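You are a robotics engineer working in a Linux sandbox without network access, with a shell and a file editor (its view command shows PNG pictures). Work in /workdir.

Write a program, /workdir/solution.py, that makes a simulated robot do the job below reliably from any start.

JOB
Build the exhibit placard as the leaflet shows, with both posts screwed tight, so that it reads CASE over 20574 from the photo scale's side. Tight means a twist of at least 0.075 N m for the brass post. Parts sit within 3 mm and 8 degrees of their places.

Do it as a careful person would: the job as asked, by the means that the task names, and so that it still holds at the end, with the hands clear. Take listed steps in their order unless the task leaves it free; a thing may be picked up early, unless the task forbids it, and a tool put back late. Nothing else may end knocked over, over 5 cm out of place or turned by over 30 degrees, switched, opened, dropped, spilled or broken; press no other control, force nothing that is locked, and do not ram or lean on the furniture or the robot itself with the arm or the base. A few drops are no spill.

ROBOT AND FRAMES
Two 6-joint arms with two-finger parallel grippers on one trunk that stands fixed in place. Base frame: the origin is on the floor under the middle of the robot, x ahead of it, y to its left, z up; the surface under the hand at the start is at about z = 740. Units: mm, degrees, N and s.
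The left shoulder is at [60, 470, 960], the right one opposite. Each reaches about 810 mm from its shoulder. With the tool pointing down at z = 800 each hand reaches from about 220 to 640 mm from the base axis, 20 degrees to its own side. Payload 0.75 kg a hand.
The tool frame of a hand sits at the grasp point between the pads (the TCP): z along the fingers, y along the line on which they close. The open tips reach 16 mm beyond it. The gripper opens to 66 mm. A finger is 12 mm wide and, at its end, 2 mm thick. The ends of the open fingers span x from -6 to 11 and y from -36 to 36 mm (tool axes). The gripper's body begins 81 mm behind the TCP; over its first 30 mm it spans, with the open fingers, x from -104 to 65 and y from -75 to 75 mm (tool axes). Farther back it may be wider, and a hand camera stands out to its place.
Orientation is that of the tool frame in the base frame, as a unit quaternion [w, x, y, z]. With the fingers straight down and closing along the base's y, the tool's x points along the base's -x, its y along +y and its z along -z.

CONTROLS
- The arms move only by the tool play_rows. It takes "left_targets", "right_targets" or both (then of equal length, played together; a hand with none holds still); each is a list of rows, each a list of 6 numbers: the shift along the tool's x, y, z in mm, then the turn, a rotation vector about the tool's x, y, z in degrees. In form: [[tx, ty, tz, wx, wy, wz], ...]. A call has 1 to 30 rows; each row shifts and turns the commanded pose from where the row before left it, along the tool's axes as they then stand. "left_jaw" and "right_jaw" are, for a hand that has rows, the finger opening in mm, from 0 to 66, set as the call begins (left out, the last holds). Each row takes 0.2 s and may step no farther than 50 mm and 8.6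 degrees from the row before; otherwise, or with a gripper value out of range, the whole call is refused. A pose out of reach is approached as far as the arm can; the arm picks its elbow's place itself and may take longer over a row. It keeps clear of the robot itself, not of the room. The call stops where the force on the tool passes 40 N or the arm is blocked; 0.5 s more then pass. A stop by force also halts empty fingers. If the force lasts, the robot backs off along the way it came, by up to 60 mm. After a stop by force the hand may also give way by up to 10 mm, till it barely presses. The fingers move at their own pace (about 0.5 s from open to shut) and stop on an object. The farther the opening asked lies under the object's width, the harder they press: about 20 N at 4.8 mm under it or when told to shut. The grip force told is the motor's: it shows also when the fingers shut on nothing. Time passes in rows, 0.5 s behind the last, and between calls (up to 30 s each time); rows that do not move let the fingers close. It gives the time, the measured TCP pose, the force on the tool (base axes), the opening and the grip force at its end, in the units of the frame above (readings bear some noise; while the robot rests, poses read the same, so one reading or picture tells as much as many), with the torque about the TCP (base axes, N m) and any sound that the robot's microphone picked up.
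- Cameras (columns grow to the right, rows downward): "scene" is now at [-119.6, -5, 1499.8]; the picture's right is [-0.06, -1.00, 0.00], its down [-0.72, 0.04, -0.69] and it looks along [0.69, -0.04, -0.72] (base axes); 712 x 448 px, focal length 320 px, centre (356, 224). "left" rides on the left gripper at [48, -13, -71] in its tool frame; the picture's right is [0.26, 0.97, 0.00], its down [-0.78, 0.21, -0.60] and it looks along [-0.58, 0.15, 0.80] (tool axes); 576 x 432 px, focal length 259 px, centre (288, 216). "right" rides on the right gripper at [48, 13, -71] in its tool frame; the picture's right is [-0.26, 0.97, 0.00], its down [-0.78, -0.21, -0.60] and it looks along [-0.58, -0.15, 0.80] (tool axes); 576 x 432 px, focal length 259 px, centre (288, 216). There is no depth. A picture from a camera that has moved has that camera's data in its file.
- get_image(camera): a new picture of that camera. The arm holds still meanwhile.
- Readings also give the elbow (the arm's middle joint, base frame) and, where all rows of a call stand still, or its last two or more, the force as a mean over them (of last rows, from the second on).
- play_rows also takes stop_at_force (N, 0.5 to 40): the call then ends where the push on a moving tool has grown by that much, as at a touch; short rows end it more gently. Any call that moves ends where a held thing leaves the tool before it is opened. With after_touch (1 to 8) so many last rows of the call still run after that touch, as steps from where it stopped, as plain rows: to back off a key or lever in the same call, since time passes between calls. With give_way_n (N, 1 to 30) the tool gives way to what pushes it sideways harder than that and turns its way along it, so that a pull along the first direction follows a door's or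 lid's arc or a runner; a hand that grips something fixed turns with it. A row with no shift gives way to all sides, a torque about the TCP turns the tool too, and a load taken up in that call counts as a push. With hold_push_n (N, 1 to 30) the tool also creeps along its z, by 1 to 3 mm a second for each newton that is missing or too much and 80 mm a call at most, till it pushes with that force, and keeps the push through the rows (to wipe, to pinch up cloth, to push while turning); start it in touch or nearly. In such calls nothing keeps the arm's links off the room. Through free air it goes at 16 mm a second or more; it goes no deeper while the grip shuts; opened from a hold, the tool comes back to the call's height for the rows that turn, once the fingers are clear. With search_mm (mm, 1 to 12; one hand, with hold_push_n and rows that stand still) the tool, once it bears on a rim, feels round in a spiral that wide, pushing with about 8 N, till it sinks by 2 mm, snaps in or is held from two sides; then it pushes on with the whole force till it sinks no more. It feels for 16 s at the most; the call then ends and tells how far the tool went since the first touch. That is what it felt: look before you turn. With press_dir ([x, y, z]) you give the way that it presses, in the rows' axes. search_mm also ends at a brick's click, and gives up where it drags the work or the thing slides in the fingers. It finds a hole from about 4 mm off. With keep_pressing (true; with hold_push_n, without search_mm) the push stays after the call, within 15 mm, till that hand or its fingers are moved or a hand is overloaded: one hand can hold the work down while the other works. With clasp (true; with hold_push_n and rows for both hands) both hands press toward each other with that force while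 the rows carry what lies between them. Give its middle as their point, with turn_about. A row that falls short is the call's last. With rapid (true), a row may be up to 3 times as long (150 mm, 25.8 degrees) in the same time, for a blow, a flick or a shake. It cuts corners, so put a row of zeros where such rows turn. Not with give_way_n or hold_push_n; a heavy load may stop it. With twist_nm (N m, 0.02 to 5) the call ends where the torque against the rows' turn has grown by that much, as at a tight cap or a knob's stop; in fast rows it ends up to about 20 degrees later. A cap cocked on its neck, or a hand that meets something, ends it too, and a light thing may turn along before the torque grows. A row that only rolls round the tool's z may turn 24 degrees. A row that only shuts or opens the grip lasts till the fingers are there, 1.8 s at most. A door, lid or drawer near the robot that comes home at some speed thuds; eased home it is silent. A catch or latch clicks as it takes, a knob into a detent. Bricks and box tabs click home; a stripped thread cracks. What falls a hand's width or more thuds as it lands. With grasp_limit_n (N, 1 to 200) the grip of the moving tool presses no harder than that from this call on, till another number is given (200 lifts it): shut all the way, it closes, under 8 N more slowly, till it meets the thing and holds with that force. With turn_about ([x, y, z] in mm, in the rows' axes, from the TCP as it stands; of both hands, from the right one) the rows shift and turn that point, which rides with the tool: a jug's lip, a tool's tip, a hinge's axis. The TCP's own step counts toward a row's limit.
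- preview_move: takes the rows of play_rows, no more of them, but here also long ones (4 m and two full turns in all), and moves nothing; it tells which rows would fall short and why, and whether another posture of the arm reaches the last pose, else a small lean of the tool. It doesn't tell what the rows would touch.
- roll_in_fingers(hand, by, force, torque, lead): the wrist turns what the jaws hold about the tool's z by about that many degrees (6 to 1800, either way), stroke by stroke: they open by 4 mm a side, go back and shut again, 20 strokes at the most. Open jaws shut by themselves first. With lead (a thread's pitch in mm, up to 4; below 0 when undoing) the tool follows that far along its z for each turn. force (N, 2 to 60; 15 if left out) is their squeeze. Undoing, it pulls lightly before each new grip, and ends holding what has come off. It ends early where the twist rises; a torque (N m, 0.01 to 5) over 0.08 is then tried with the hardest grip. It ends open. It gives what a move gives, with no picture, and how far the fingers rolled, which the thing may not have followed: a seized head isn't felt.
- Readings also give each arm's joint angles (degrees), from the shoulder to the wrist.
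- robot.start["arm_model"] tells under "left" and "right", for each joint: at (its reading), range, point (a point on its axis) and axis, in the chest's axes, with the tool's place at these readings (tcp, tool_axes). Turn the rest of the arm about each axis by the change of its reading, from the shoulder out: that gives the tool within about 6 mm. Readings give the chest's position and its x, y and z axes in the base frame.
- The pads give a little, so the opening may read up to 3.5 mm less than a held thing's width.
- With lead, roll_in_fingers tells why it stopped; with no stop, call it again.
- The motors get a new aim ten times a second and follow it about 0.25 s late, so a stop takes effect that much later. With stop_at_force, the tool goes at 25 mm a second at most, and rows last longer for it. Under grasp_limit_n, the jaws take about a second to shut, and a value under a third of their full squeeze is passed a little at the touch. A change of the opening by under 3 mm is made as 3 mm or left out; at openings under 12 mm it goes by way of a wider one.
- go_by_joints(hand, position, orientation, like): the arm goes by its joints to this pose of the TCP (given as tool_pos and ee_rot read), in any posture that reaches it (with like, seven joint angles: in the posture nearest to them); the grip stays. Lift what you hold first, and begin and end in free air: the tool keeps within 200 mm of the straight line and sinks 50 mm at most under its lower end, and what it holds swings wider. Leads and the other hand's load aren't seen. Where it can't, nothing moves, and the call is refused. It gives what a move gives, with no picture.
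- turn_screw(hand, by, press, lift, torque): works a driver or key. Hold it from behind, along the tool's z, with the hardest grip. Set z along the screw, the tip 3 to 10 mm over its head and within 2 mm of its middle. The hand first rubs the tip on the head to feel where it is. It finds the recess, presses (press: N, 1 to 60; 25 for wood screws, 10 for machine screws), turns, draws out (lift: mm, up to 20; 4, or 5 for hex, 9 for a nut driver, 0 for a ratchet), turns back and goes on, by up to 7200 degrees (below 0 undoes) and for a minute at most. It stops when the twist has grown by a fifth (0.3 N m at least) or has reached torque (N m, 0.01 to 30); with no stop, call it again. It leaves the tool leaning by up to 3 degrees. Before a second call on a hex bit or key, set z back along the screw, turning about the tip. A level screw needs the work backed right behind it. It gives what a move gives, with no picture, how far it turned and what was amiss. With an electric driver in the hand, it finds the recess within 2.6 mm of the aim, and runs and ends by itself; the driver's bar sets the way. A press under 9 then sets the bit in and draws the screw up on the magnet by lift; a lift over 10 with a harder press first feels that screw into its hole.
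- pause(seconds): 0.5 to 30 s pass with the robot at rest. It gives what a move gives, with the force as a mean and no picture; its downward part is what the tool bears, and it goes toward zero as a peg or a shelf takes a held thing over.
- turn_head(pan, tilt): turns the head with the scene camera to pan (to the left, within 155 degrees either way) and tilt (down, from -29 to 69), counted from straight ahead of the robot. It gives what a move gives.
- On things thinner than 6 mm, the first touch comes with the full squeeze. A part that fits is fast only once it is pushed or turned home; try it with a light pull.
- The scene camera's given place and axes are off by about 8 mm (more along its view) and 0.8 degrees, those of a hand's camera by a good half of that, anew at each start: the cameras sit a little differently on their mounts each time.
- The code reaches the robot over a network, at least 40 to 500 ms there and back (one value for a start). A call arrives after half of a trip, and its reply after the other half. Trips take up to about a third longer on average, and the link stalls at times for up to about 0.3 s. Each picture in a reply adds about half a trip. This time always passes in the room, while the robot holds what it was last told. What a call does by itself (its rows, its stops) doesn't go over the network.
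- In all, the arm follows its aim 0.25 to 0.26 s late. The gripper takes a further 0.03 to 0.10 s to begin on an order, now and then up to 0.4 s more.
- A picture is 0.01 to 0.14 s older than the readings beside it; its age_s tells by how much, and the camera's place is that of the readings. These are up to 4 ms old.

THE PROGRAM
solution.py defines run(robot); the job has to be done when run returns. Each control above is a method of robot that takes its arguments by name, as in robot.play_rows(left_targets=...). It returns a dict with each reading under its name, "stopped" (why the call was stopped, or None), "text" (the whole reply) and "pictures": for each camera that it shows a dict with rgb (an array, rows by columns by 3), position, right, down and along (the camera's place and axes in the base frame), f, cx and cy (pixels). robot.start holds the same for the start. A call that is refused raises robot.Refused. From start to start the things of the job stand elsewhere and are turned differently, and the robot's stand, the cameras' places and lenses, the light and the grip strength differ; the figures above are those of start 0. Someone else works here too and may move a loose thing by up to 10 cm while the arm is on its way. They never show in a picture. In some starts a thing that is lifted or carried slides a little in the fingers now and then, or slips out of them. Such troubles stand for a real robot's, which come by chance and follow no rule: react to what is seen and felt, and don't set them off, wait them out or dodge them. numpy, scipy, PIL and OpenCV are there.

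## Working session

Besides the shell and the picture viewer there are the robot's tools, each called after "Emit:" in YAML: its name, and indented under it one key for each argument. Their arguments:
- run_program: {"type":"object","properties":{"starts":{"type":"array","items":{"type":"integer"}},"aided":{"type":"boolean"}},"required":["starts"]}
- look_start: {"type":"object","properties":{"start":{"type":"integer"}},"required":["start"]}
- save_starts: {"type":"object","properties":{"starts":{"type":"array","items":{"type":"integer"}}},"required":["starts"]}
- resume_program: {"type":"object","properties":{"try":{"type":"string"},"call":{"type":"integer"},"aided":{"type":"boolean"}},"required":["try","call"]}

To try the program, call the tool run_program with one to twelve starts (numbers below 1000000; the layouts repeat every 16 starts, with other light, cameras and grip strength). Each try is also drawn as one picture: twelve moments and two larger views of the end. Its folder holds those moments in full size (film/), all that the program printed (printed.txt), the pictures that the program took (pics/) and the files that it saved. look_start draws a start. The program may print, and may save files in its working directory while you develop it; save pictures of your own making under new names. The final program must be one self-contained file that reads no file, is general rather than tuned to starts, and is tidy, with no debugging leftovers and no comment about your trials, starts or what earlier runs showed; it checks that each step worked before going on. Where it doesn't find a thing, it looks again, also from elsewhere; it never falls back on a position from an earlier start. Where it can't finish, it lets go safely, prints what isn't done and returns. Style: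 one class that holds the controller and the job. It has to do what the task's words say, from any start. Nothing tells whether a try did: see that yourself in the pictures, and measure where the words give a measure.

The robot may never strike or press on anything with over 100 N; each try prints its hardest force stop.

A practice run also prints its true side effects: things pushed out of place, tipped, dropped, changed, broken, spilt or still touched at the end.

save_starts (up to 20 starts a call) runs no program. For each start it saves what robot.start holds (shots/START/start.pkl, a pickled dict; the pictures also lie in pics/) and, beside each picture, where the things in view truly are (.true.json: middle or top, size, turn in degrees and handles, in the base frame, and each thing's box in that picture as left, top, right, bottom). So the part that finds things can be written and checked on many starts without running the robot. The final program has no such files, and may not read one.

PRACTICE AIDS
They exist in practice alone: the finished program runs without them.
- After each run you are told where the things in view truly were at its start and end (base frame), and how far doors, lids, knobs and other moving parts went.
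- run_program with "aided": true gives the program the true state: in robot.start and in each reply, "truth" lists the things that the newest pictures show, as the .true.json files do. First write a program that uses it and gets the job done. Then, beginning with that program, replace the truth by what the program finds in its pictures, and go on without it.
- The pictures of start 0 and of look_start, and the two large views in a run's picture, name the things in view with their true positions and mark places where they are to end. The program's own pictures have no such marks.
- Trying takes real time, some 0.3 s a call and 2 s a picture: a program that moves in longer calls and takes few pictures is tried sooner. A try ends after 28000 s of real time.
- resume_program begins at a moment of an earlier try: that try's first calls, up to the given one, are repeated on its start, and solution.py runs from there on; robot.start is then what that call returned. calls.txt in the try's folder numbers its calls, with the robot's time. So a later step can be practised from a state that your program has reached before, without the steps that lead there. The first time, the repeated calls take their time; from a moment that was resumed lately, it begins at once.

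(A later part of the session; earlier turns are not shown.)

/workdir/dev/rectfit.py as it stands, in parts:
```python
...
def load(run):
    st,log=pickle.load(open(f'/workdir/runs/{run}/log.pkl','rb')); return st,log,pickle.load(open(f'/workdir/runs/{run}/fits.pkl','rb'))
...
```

```bash
cd /workdir && for s in 1 2 9 11; do echo == $s; grep -E "RESULT|TILES|cpu|<|REFUSED" runs/019_start$s/notes.txt | cut -c1-330; done; echo; grep -v ADOPT.s runs/019_start1/notes.txt | grep -v "track s" | cut -c1-150 | head -70
```

```text
== 1
70 RESULT [] pics 27 sure [0.89 0.87 0.41 0.57 0.38 0.57 0.71 0.38 0.25]
70 TILES [(6, 'A', [309.0, 307.0, 740.0]), (7, 'E', [289.0, 262.0, 740.0]), (8, 'S', [618.0, 275.0, 740.0]), (9, 'C', [613.0, 215.0, 740.0]), (10, '2', [307.0, 536.0, 740.0]), (11, '0', [303.0, 403.0, 740.0]), (12, '5', [605.0, 357.0, 740.0]), (13, '7', [306.0, 466.0, 740.0]), (14, '4', [633.0, 14.0, 740.0])]
70 cpu 21.5 clock 182.2
== 2
70 RESULT ['BAD-title3(7,0)', 'BAD-scale4(7,0)', 'BAD-number10(7,-0)', 'BAD-number13(6,-0)', 'BAD-post15(9,20)', 'BAD-post16(8,15)'] pics 28 sure [0.44 0.85 0.5  1.27 0.42 0.29 0.81 0.23 0.25]
70 TILES [(6, 'E', [571.0, 278.0, 740.0]), (7, 'A', [287.0, 376.0, 740.0]), (8, 'S', [291.0, 249.0, 740.0]), (9, 'C', [636.0, 208.0, 740.0]), (10, '2', [592.0, 102.0, 740.0]), (11, '7', [495.0, 507.0, 740.0]), (12, '5', [274.0, 166.0, 740.0]), (13, '4', [604.0, 18.0, 740.0]), (14, '0', [602.0, 474.0, 740.0])]
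70 cpu 24.87 clock 187.5
== 9
66 RESULT ['BAD-base0(7,1)', 'BAD-title3(8,0)', 'BAD-scale4(10,1)', 'BAD-letter8(6,-0)', 'BAD-number11(7,-0)', 'BAD-number12(7,0)', 'BAD-number14(6,1)', 'BAD-post15(9,31)', 'BAD-post16(9,-46)'] pics 25 sure [0.   0.41 0.12 0.19 0.49 0.6  0.52 0.75 0.42]
66 TILES [(6, 'E', [317.0, 247.0, 740.0]), (7, 'A', [320.0, 339.0, 740.0]), (8, 'C', [445.0, 447.0, 740.0]), (9, 'S', [303.0, 97.0, 740.0]), (10, '0', [390.0, 212.0, 747.0]), (11, '2', [589.0, 376.0, 740.0]), (12, '5', [641.0, 308.0, 740.0]), (13, '7', [333.0, 168.0, 740.0]), (14, '4', [570.0, 184.0, 740.0])]
66 cpu 24.86 clock 175.7
== 11
74 RESULT ['BAD-base0(8,-0)', 'BAD-rail2(7,-0)', 'BAD-title3(10,0)', 'BAD-scale4(11,-0)', 'BAD-block5(9,0)', 'BAD-letter6(7,-0)', 'BAD-letter7(8,-0)', 'BAD-letter8(11,-1)', 'BAD-letter9(11,-0)', 'BAD-number10(11,0)', 'BAD-number11(7,-0)', 'BAD-number12(10,-0)', 'BAD-number13(10,-1)', 'BAD-number14(182,122)', 'BAD-post15(11,-78)'
74 TILES [(6, 'A', [293.0, 166.0, 740.0]), (7, 'E', [324.0, 283.0, 740.0]), (8, 'C', [723.0, 271.0, 740.0]), (9, 'S', [648.0, 133.0, 740.0]), (10, '0', [699.0, 393.0, 740.0]), (11, '4', [334.0, 217.0, 740.0]), (12, '2', [582.0, 252.0, 740.0]), (13, '7', [479.0, 492.0, 740.0]), (14, '5', [545.0, -99.0, 740.0])]
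74 cpu 20.77 clock 174.8

24    track l base 0 True  0.87 n491 s6 [-5.4  3.5 -0.4 -3.3 -2.5  5.5]
26    track l base 0 True  0.86 n483 s1 [ 1.7 -0.4  1.1  0.3 -0.3 -0.2]
29    track r base 0 True  0.87 n497 s2 [ 0.5 -2.3 -9.3  1.5 -2.   2.2]
31    track r base 0 True  0.88 n483 s0 [-1.2 -0.7 -0.3 -0.1 -0.   0.1]
33    track r scale 4 True  0.97 n252 s2 [-1.7 -0.3 -1.5  0.5  0.1 -0.3]
35    track r post 15 True  0.84 n82 s3 [ 5.  -1.4  4.1  1.5  0.9  1.6]
35    track r letter 9 False  -
35    track r leaflet 1 True  0.71 n117 s10 [-11.9   0.7   0.9  -1.2   0.4   0.4]
35 ADOPT r leaflet 1 True [681. 114. 740.] -94 0
39    track r letter 9 False  -
39    track r post 15 True  0.85 n76 s4 [ 3.2  0.2  6.  -0.3 -0.4 -3.5]
39    track r letter 9 False  0.61 n23 s8 [-6.7 -0.9 -4.1 -0.1  0.3  3.3]
39 ADOPT r letter 9 False [604. 226. 740.] 116 0
41    track r title 3 True  0.99 n222 s9 [-1.2  1.4  3.3  1.1  0.3 -0. ]
41    track r base 0 True  0.83 n330 s1 [-0.2 -1.4 -0.2 -0.  -0.1  0. ]
41    track r letter 9 True  0.89 n80 s2 [-1.7 -5.5 -0.2  0.4 -0.   1.8]
41 ADOPT r letter 9 True [613. 212. 740.] -165 0
45    track l post 16 False  0.41 n28 s15 [ 17.6 -18.5  -3.9  -1.   -0.9   0.6]
45    track l letter 8 True  0.93 n84 s3 [-4.2 -0.1  1.9  0.2 -0.  -4. ]
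45    track l letter 9 True  0.93 n81 s1 [ 0.9 -0.5  0.3 -0.  -0.1 -0.8]
45    track l number 12 False  0.61 n55 s3 [ 1.7  1.4  0.2  0.2  0.  -2.1]
47    track l number 12 True  1.00 n90 s10 [-5.  -2.1 -0.6 -0.2 -0.4 12.9]
47    track l letter 8 True  1.00 n41 s0 [-0.3 -0.7 -0.5 -0.   0.  -0.1]
49    track l number 11 True  1.00 n90 s2 [ 2.8 -0.4 -2.1  0.3 -0.3  2.4]
49    track l letter 6 True  0.93 n42 s2 [-0.7 -0.7 -1.  -0.1 -0.   4.5]
49    track l letter 7 True  1.00 n32 s0 [ 0.7  1.  -0.   0.  -0.  -0.4]
49    track l number 10 False  0.57 n36 s18 [ 1.9 -1.3 -0.8 -0.  -0.1 12.8]
49    track l number 13 True  0.99 n89 s1 [-0.1  1.4 -0.8  0.1  0.1 -0.3]
51    track l number 10 True  1.00 n90 s7 [ 3.5 -0.6 -0.7 -0.  -0.1 13. ]
51    track l number 13 True  1.00 n36 s0 [-0.1 -0.3 -0.2  0.   0.1  0. ]
54    track r rail 2 True  0.90 n307 s1 [-1.2  0.  -1.4  0.3 -0.1  0. ]
56    track r number 14 False  0.37 n33 s1 [ 4.6 -2.6 -1.2  0.1  0.1 -3.3]
56    track r number 14 False  0.38 n34 s1 [-0.5  1.4 -1.3 -0.2 -0.4 -1.2]
56 ADOPT r number 14 False [ 440. -495.  740.] -159 0
58    track r number 14 False  0.62 n56 s1 [ 1.6  0.7 -1.4  0.7  0.1  1.3]
58 ADOPT r number 14 False [ 698. -117.  740.] 34 0
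58    track r number 14 False  0.61 n55 s6 [-1.8  2.6 -2.   1.4 -0.  -6.8]
58 ADOPT r number 14 False [ 755. -109.  740.] 50 0
58    track r number 14 False  0.46 n26 s1 [-0.2 -0.6 -0.7  0.7 -0.1  0.9]
58 ADOPT r number 14 False [ 440. -495.  740.] -152 0
58    track r post 16 True  0.94 n76 s3 [-1.5  1.2 -0.7  0.7  1.6 -0. ]
58 ADOPT r post 16 True [ 639. -192.  746.] -33 0
60    track r post 16 True  0.93 n91 s7 [-1.9  0.2  3.4  4.6 -0.7 -0.5]
60    track r post 15 False  0.44 n25 s10 [ 7.1  0.8  4.   0.1 -0.6 -2. ]
60    track r number 14 True  1.00 n78 s1 [-0.1  0.9 -0.9  0.5 -0.  -1.8]
60 ADOPT r number 14 True [632.  14. 740.] -97 0
62    track r number 14 True  0.99 n89 s1 [ 0.5  0.5 -0.6  0.2 -0.  -0.4]
62    track r base 0 True  0.79 n153 s1 [-0.1 -1.4  0.7 -0.1  0.   0.2]
62    track r title 3 True  0.97 n153 s0 [ 0.  -0.1 -0.2  0.   0.  -0.1]
66    track l letter 8 True  0.98 n88 s1 [-0.3 -1.   0.2  0.  -0.1 -0.3]
66    track l title 3 True  1.00 n55 s1 [-0.6  0.3  0.7 -0.  -0.   0.2]
66    track l letter 9 True  1.00 n75 s1 [ 0.2 -0.9 -1.   0.  -0.1 -0. ]
66    track l number 12 True  1.00 n84 s0 [-0.4  0.  -0.4 -0.   0.  -0. ]
68    track l letter 6 True  0.92 n83 s1 [-0.9  0.7 -0.1  0.1  0.1 -0.5] 0.99 n89 s3 [-1.2  1.7 -2.1 -0.5  0.  -0.7]
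68    track l letter 7 True  1.00 n43 s4 [-0.1 -1.3  0.3 -0.1 -0.  -2.7]
68    track l number 11 False  0.71 n35 s1 [-0.6  0.1 -0.8 -0.  -0.  -0. ]
70    track l letter 7 True  0.94 n85 s3 [ 0.4  1.  -2.1 -0.2 -0.2 -0.4]
70    track l base 0 True  0.97 n32 s2 [-1.4  0.3  0.1  0.   0.   0.2]
70    track l letter 6 True  0.99 n70 s6 [ 1.2 -0.6 -0.8 -0.1 -0.  -0.9]
70    track l number 11 True  0.89 n63 s1 [ 0.1  0.4  0.4  0.1  0.1 -0. ]
70 RESULT [] pics 27 sure [0.89 0.87 0.41 0.57 0.38 0.57 0.71 0.38 0.25]
70 TILES [(6, 'A', [309.0, 307.0, 740.0]), (7, 'E', [289.0, 262.0, 740.0]), (8, 'S', [618.0, 275.0, 740.0]), (9, 'C', [613.0, 215.0, 740.0]), (10, '2'
70 cpu 21.5 clock 182.2
```

```bash
cd /workdir && rm -f v/*.png; python3 dev/show.py 019_start1 20-70 4 0.7
```

```text
[22, 24, 26, 29, 31, 33, 35, 39, 41, 45, 47, 49, 51, 54, 56, 58, 60, 62, 66, 68, 70]
```

View /workdir/v/a.png

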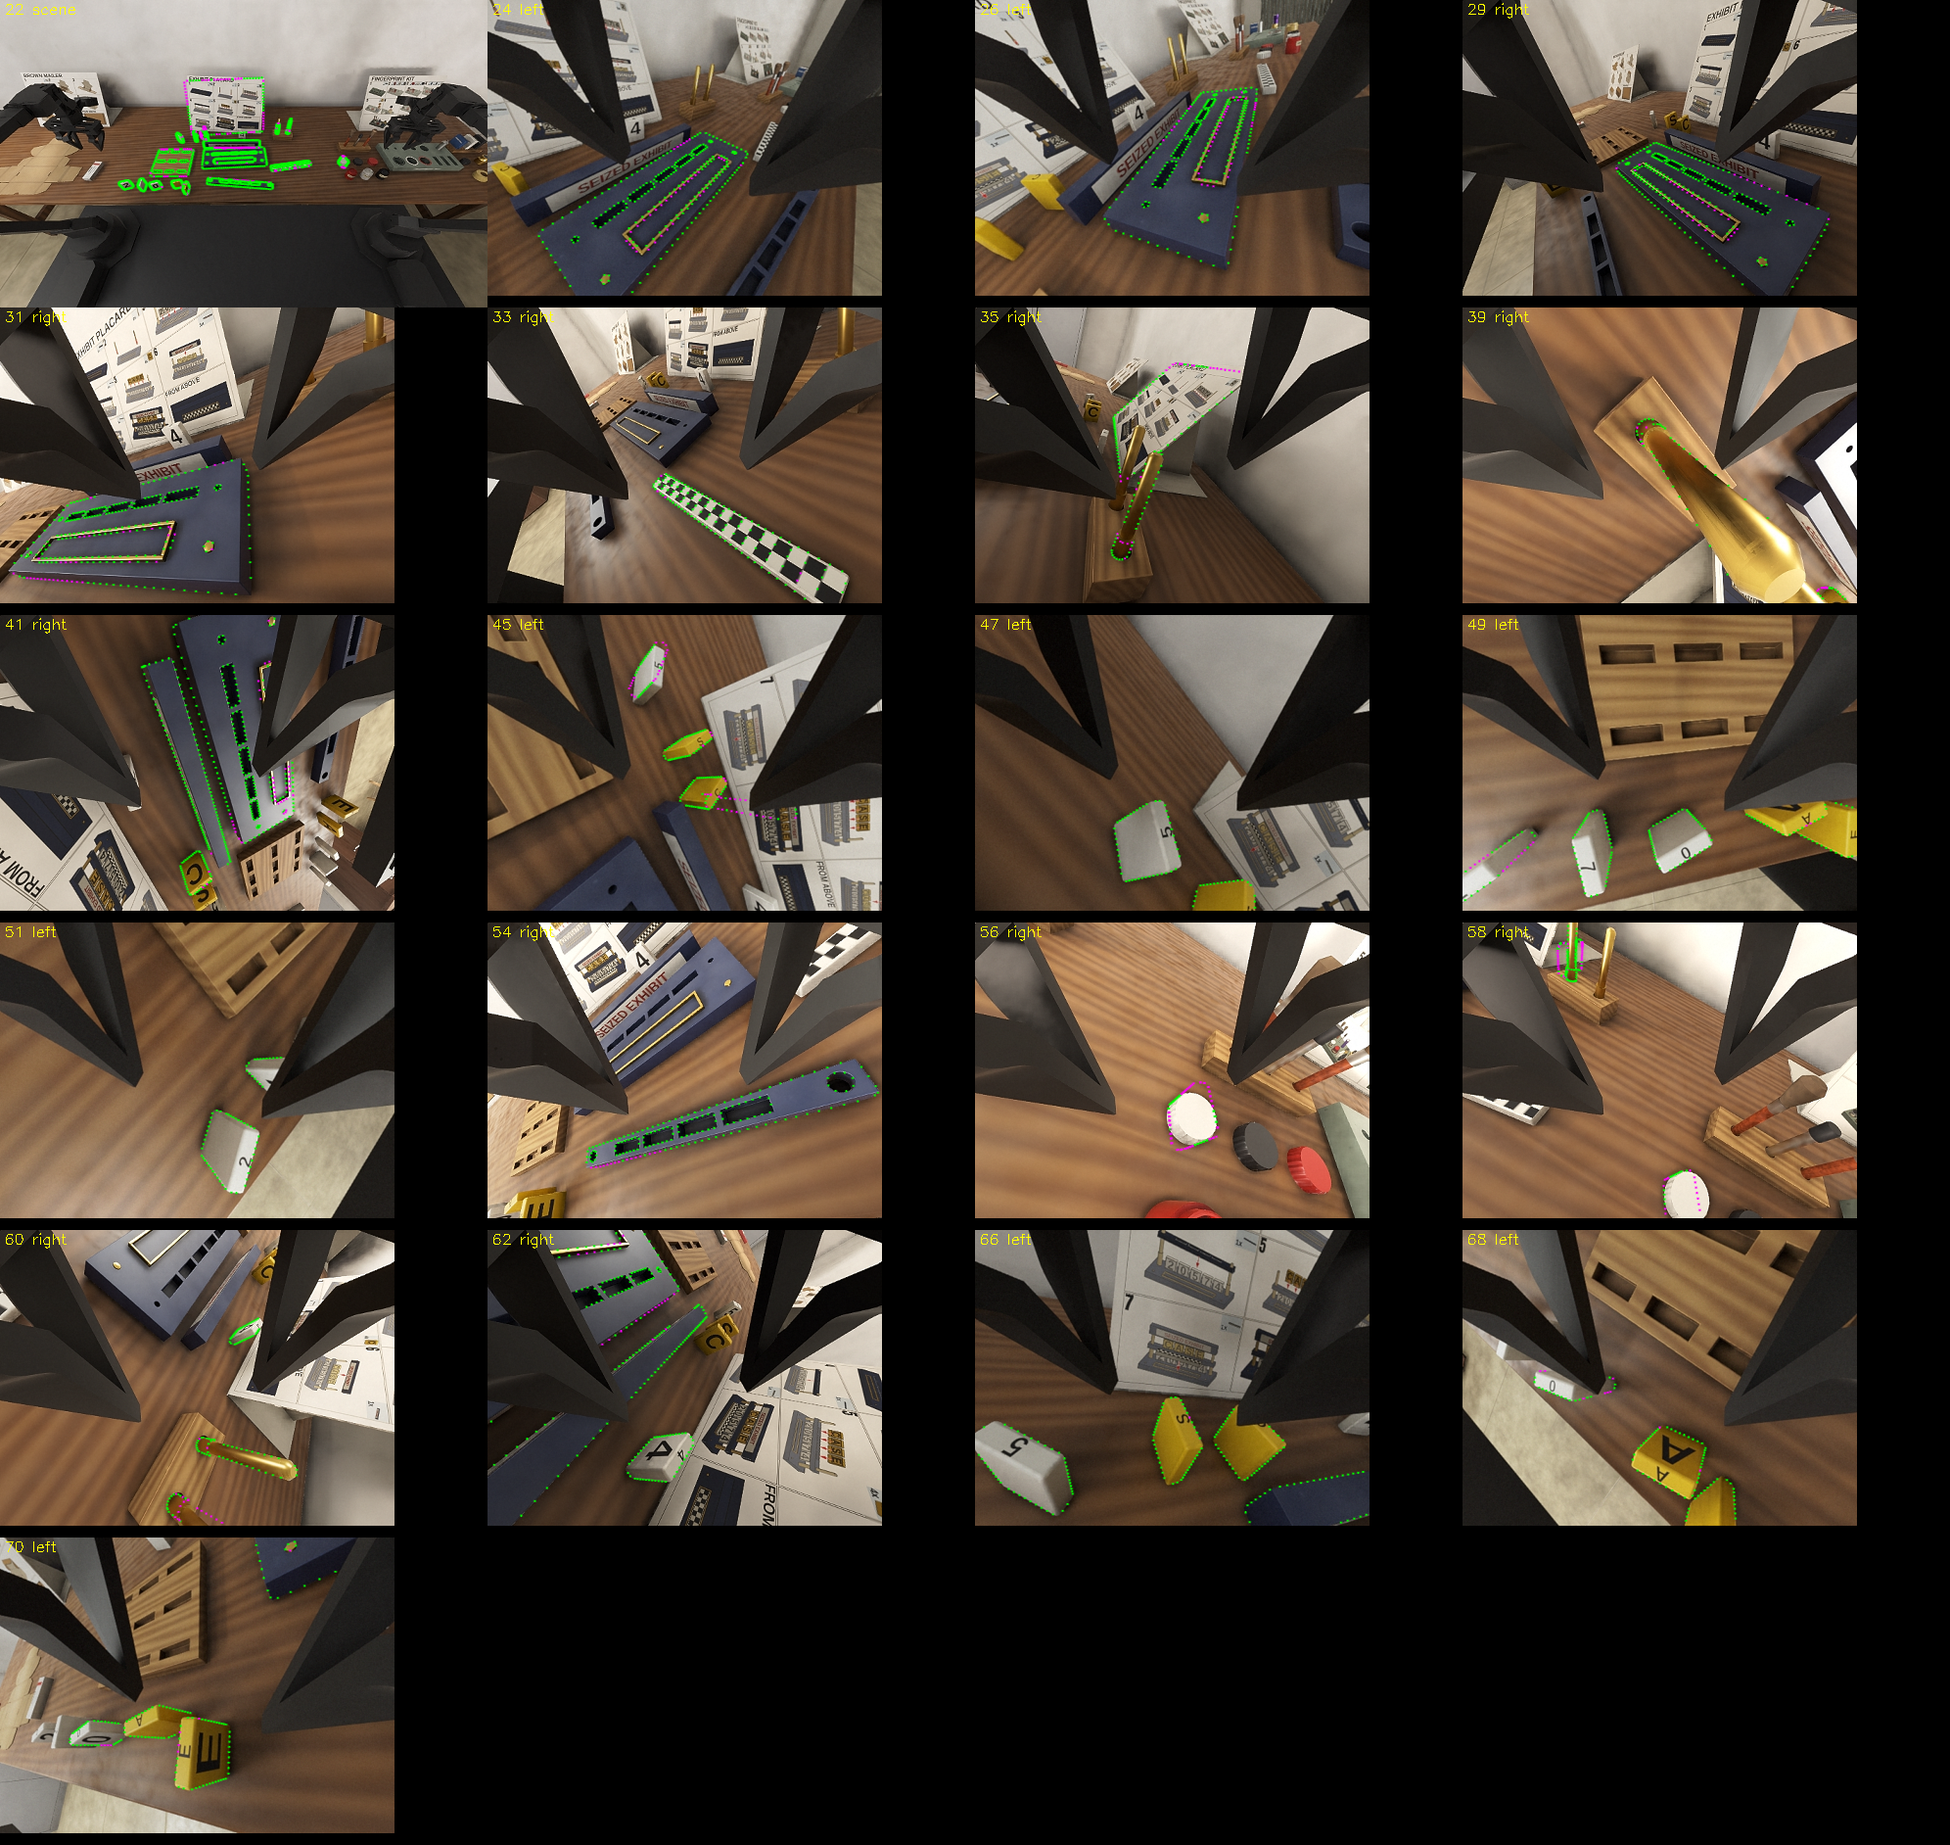

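```bash
cd /workdir && grep -E "ADOPT s|track s" runs/019_start11/notes.txt | cut -c1-110 | paste - - | cut -c1-170; grep -E "number 14" runs/019_start11/notes.txt | cut -c1-150; tail -22 runs/019_start9/notes.txt | cut -c1-140 | grep -v "\^"; python3 - <<'E'
import pickle,cv2,numpy as np
ims=[]
for s in (1,2,9,11):
    st,log=pickle.load(open(f'/workdir/runs/019_start{s}/log.pkl','rb')); fits=pickle.load(open(f'/workdir/runs/019_start{s}/fits.pkl','rb'))
    n=[i+1 for i,c in enumerate(log) if c[1].get('camera')=='scene'][0]; im=cv2.resize(log[n-1][2]['pictures']['scene']['rgb'][100:300,160:540,::-1],None,fx=2.4,fy=2.4,interpolation=cv2.INTER_CUBIC)
    for f in fits:
        if f['n']==n:
            for u,i in list(zip((f['uv']-[160,100]+.5)*2.4-.5,f['agrees']))[::3]: cv2.circle(im,tuple(np.round(u*8).astype(int).tolist()),4,(0,255,0) if i else (255,0,255),-1,cv2.LINE_AA,3)
    ims.append(im)
cv2.imwrite('/workdir/v/a.png',np.vstack([np.hstack(ims[:2]),np.hstack(ims[2:])]))
E
```

```text
22    track s base 0 True  1.00 n578 s1 [-0.2 -2.1  2.4 -0.4  0.2 -0.1]	22 ADOPT s base 0 True [452.  11. 740.] -92 0
22    track s leaflet 1 True  0.63 n112 s7 [-4.6  1.3 -1.5  0.3  2.6  1.4]	22 ADOPT s leaflet 1 True [661. -80. 740.] -79 0
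22    track s rail 2 True  0.99 n338 s0 [-0.4 -0.3  0.4  0.1 -0.1  0.3]	22 ADOPT s rail 2 True [357.   1. 740.] -90 0
22    track s title 3 True  1.00 n240 s1 [ 3.  -1.1  0.8  0.5  0.1  1. ]	22 ADOPT s title 3 True [577.  14. 740.] -96 0
22    track s scale 4 True  0.99 n269 s1 [-0.3 -1.7  1.9  0.1  0.3  0.2]	22 ADOPT s scale 4 True [ 435. -341.  740.] -129 0
22    track s block 5 True  0.85 n259 s1 [ 1.9 -0.7 -0.6 -0.5  0.9 -1. ]	22 ADOPT s block 5 True [466. 296. 740.] 91 0
22    track s letter 6 True  0.87 n78 s2 [ 1.2 -1.1 -0.4  0.2  0.  -5. ]	22 ADOPT s letter 6 True [304. 159. 740.] 53 0
22    track s letter 7 True  1.00 n90 s1 [-1.3  1.1  1.5  0.   0.6  1.4]	22 ADOPT s letter 7 True [334. 275. 740.] 104 0
22    track s letter 8 True  0.66 n59 s0 [ 0.6  2.2 -2.6  0.3 -0.1 -1.2]	22 ADOPT s letter 8 True [739. 263. 740.] -64 0
22    track s letter 9 True  0.93 n40 s1 [ 2.7  3.5 -0.1 -0.1  0.1 -0.5]	22 ADOPT s letter 9 True [660. 131. 740.] -126 0
22    track s number 10 True  1.00 n90 s2 [-1.1 -1.8 -1.2  0.1  0.5 -4.1]	22 ADOPT s number 10 True [715. 386. 740.] -56 0
22    track s number 11 True  0.91 n82 s1 [ 2.8  0.9  0.7 -0.1  0.   2.2]	22 ADOPT s number 11 True [346. 211. 740.] -143 0
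22    track s number 12 True  1.00 n90 s1 [ 1.   2.2 -1.1 -0.4 -0.1  0.9]	22 ADOPT s number 12 True [598. 246. 740.] 126 0
22    track s number 13 True  0.94 n85 s2 [-0.4  2.7 -2.1 -0.6 -0.9 -2.1]	22 ADOPT s number 13 True [491. 488. 740.] 145 0
22    track s number 14 True  0.74 n67 s4 [-1.4  5.2  3.4  0.2  0.4  1.7]	22 ADOPT s number 14 True [ 447. -560.  740.] -162 0
22    track s post 15 True  0.87 n86 s0 [  6.2  -6.4 -10.1  -0.1  -0.3   0. ]	22 ADOPT s post 15 True [ 568. -253.  746.] 25 0
22    track s post 16 True  0.88 n88 s1 [ 2.  10.1 -8.9  0.6  0.5  0. ]	22 ADOPT s post 16 True [ 580. -313.  746.] -100 0
22    track s number 14 True  0.74 n67 s4 [-1.4  5.2  3.4  0.2  0.4  1.7]
22 ADOPT s number 14 True [ 447. -560.  740.] -162 0
37    track r number 14 False  0.28 n25 s3 [-5.6  7.5  0.2  0.1  0.1 -6.6]
40    track l number 14 False  0.57 n31 s1 [-0.7 -0.9  0.2 -0.8 -0.1 -0.1]
40 ADOPT l number 14 False [345. 127. 740.] 78 0
40    track l number 14 False  0.50 n25 s1 [ 0.1  1.4 -0.8 -0.4 -0.   3.9]
40 ADOPT l number 14 False [347. -54. 740.] 70 0
40 ADOPT l number 14 False [574. 133. 740.] 80 0
42    track l number 14 False  0.52 n47 s1 [-0.6 -0.6  2.2  0.   0.2  0.1]
42 ADOPT l number 14 False [ 450. -534.  740.] -2 0
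42    track l number 14 False  0.59 n29 s1 [-0.6  1.  -1.6  0.1  0.2  3.3]
42 ADOPT l number 14 False [505. -36. 740.] -75 0
42    track l number 14 True  0.79 n33 s2 [-1.  -4.  -1.7  0.1 -0.9  2.2]
42 ADOPT l number 14 True [511.  31. 740.] 89 0
50    track l number 14 False  0.16 n14 s1 [ 1.1  1.4  0.1 -0.  -0.   0.8]
52    track l number 14 False  0.33 n22 s11 [  2.2 -21.1   0.9  -0.1  -0.   -6.6]
52    track l number 14 False  0.48 n20 s1 [ 1.5 -0.3  0.3 -0.8  0.3  0.9]
52 ADOPT l number 14 False [443. -18. 740.] 107 0
52    track l number 14 False  -
52 ADOPT l number 14 False [416. -43. 740.] -84 0
52    track l number 14 True  0.76 n52 s33 [-12.3 -10.6  -7.3  -3.3   0.7   0.4]
52 ADOPT l number 14 True [544. -73. 740.] 83 0
54    track l number 14 True  0.69 n22 s3 [-12.7   0.4   0.3   0.    0.   -0.3]
70    track l number 14 True  0.69 n22 s0 [-0.2  0.3 -0.   0.  -0.  -0.1] 0.69 n22 s0 [-0.2  0.3 -0.  -0.   0.  -0.2]
72    track l number 14 True  0.69 n22 s5 [-0.9 -1.5  2.3 -0.1  0.2  0. ] 0.69 n22 s0 [-2.2 -2.6  0.1 -0.   0.  -0. ]
74    track l number 14 True  0.69 n22 s14 [-3.1  0.8  2.4 -0.   0.1 -0.2] 0.69 n22 s0 [-4.1 -0.5  0.1 -0.   0.  -0.3]
66 RESULT ['BAD-base0(7,1)', 'BAD-title3(8,0)', 'BAD-scale4(10,1)', 'BAD-letter8(6,-0)', 'BAD-number11(7,-0)', 'BAD-number12(7,0)', 'BAD-num
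66 TILES [(6, 'E', [317.0, 247.0, 740.0]), (7, 'A', [320.0, 339.0, 740.0]), (8, 'C', [445.0, 447.0, 740.0]), (9, 'S', [303.0, 97.0, 740.0]),
66 Traceback (most recent call last):
  File "solution.py", line 1754, in guarded
    try: f(b)
  File "solution.py", line 1775, in exp
    try: b.survey()
  File "solution.py", line 1203, in survey
    self.measure_base()
  File "solution.py", line 1145, in measure_base
    view = self.look(apply(self.where(self.base), [x, 0, 20]), [self.base], distance, arms=[arm])
  File "solution.py", line 1121, in look
    self.travel(arm, T, OPEN)
  File "solution.py", line 1072, in travel
    raise Setback("no free way for the %s arm" % arm.hand)
RuntimeError: no free way for the left arm

66 cpu 24.86 clock 175.7
```

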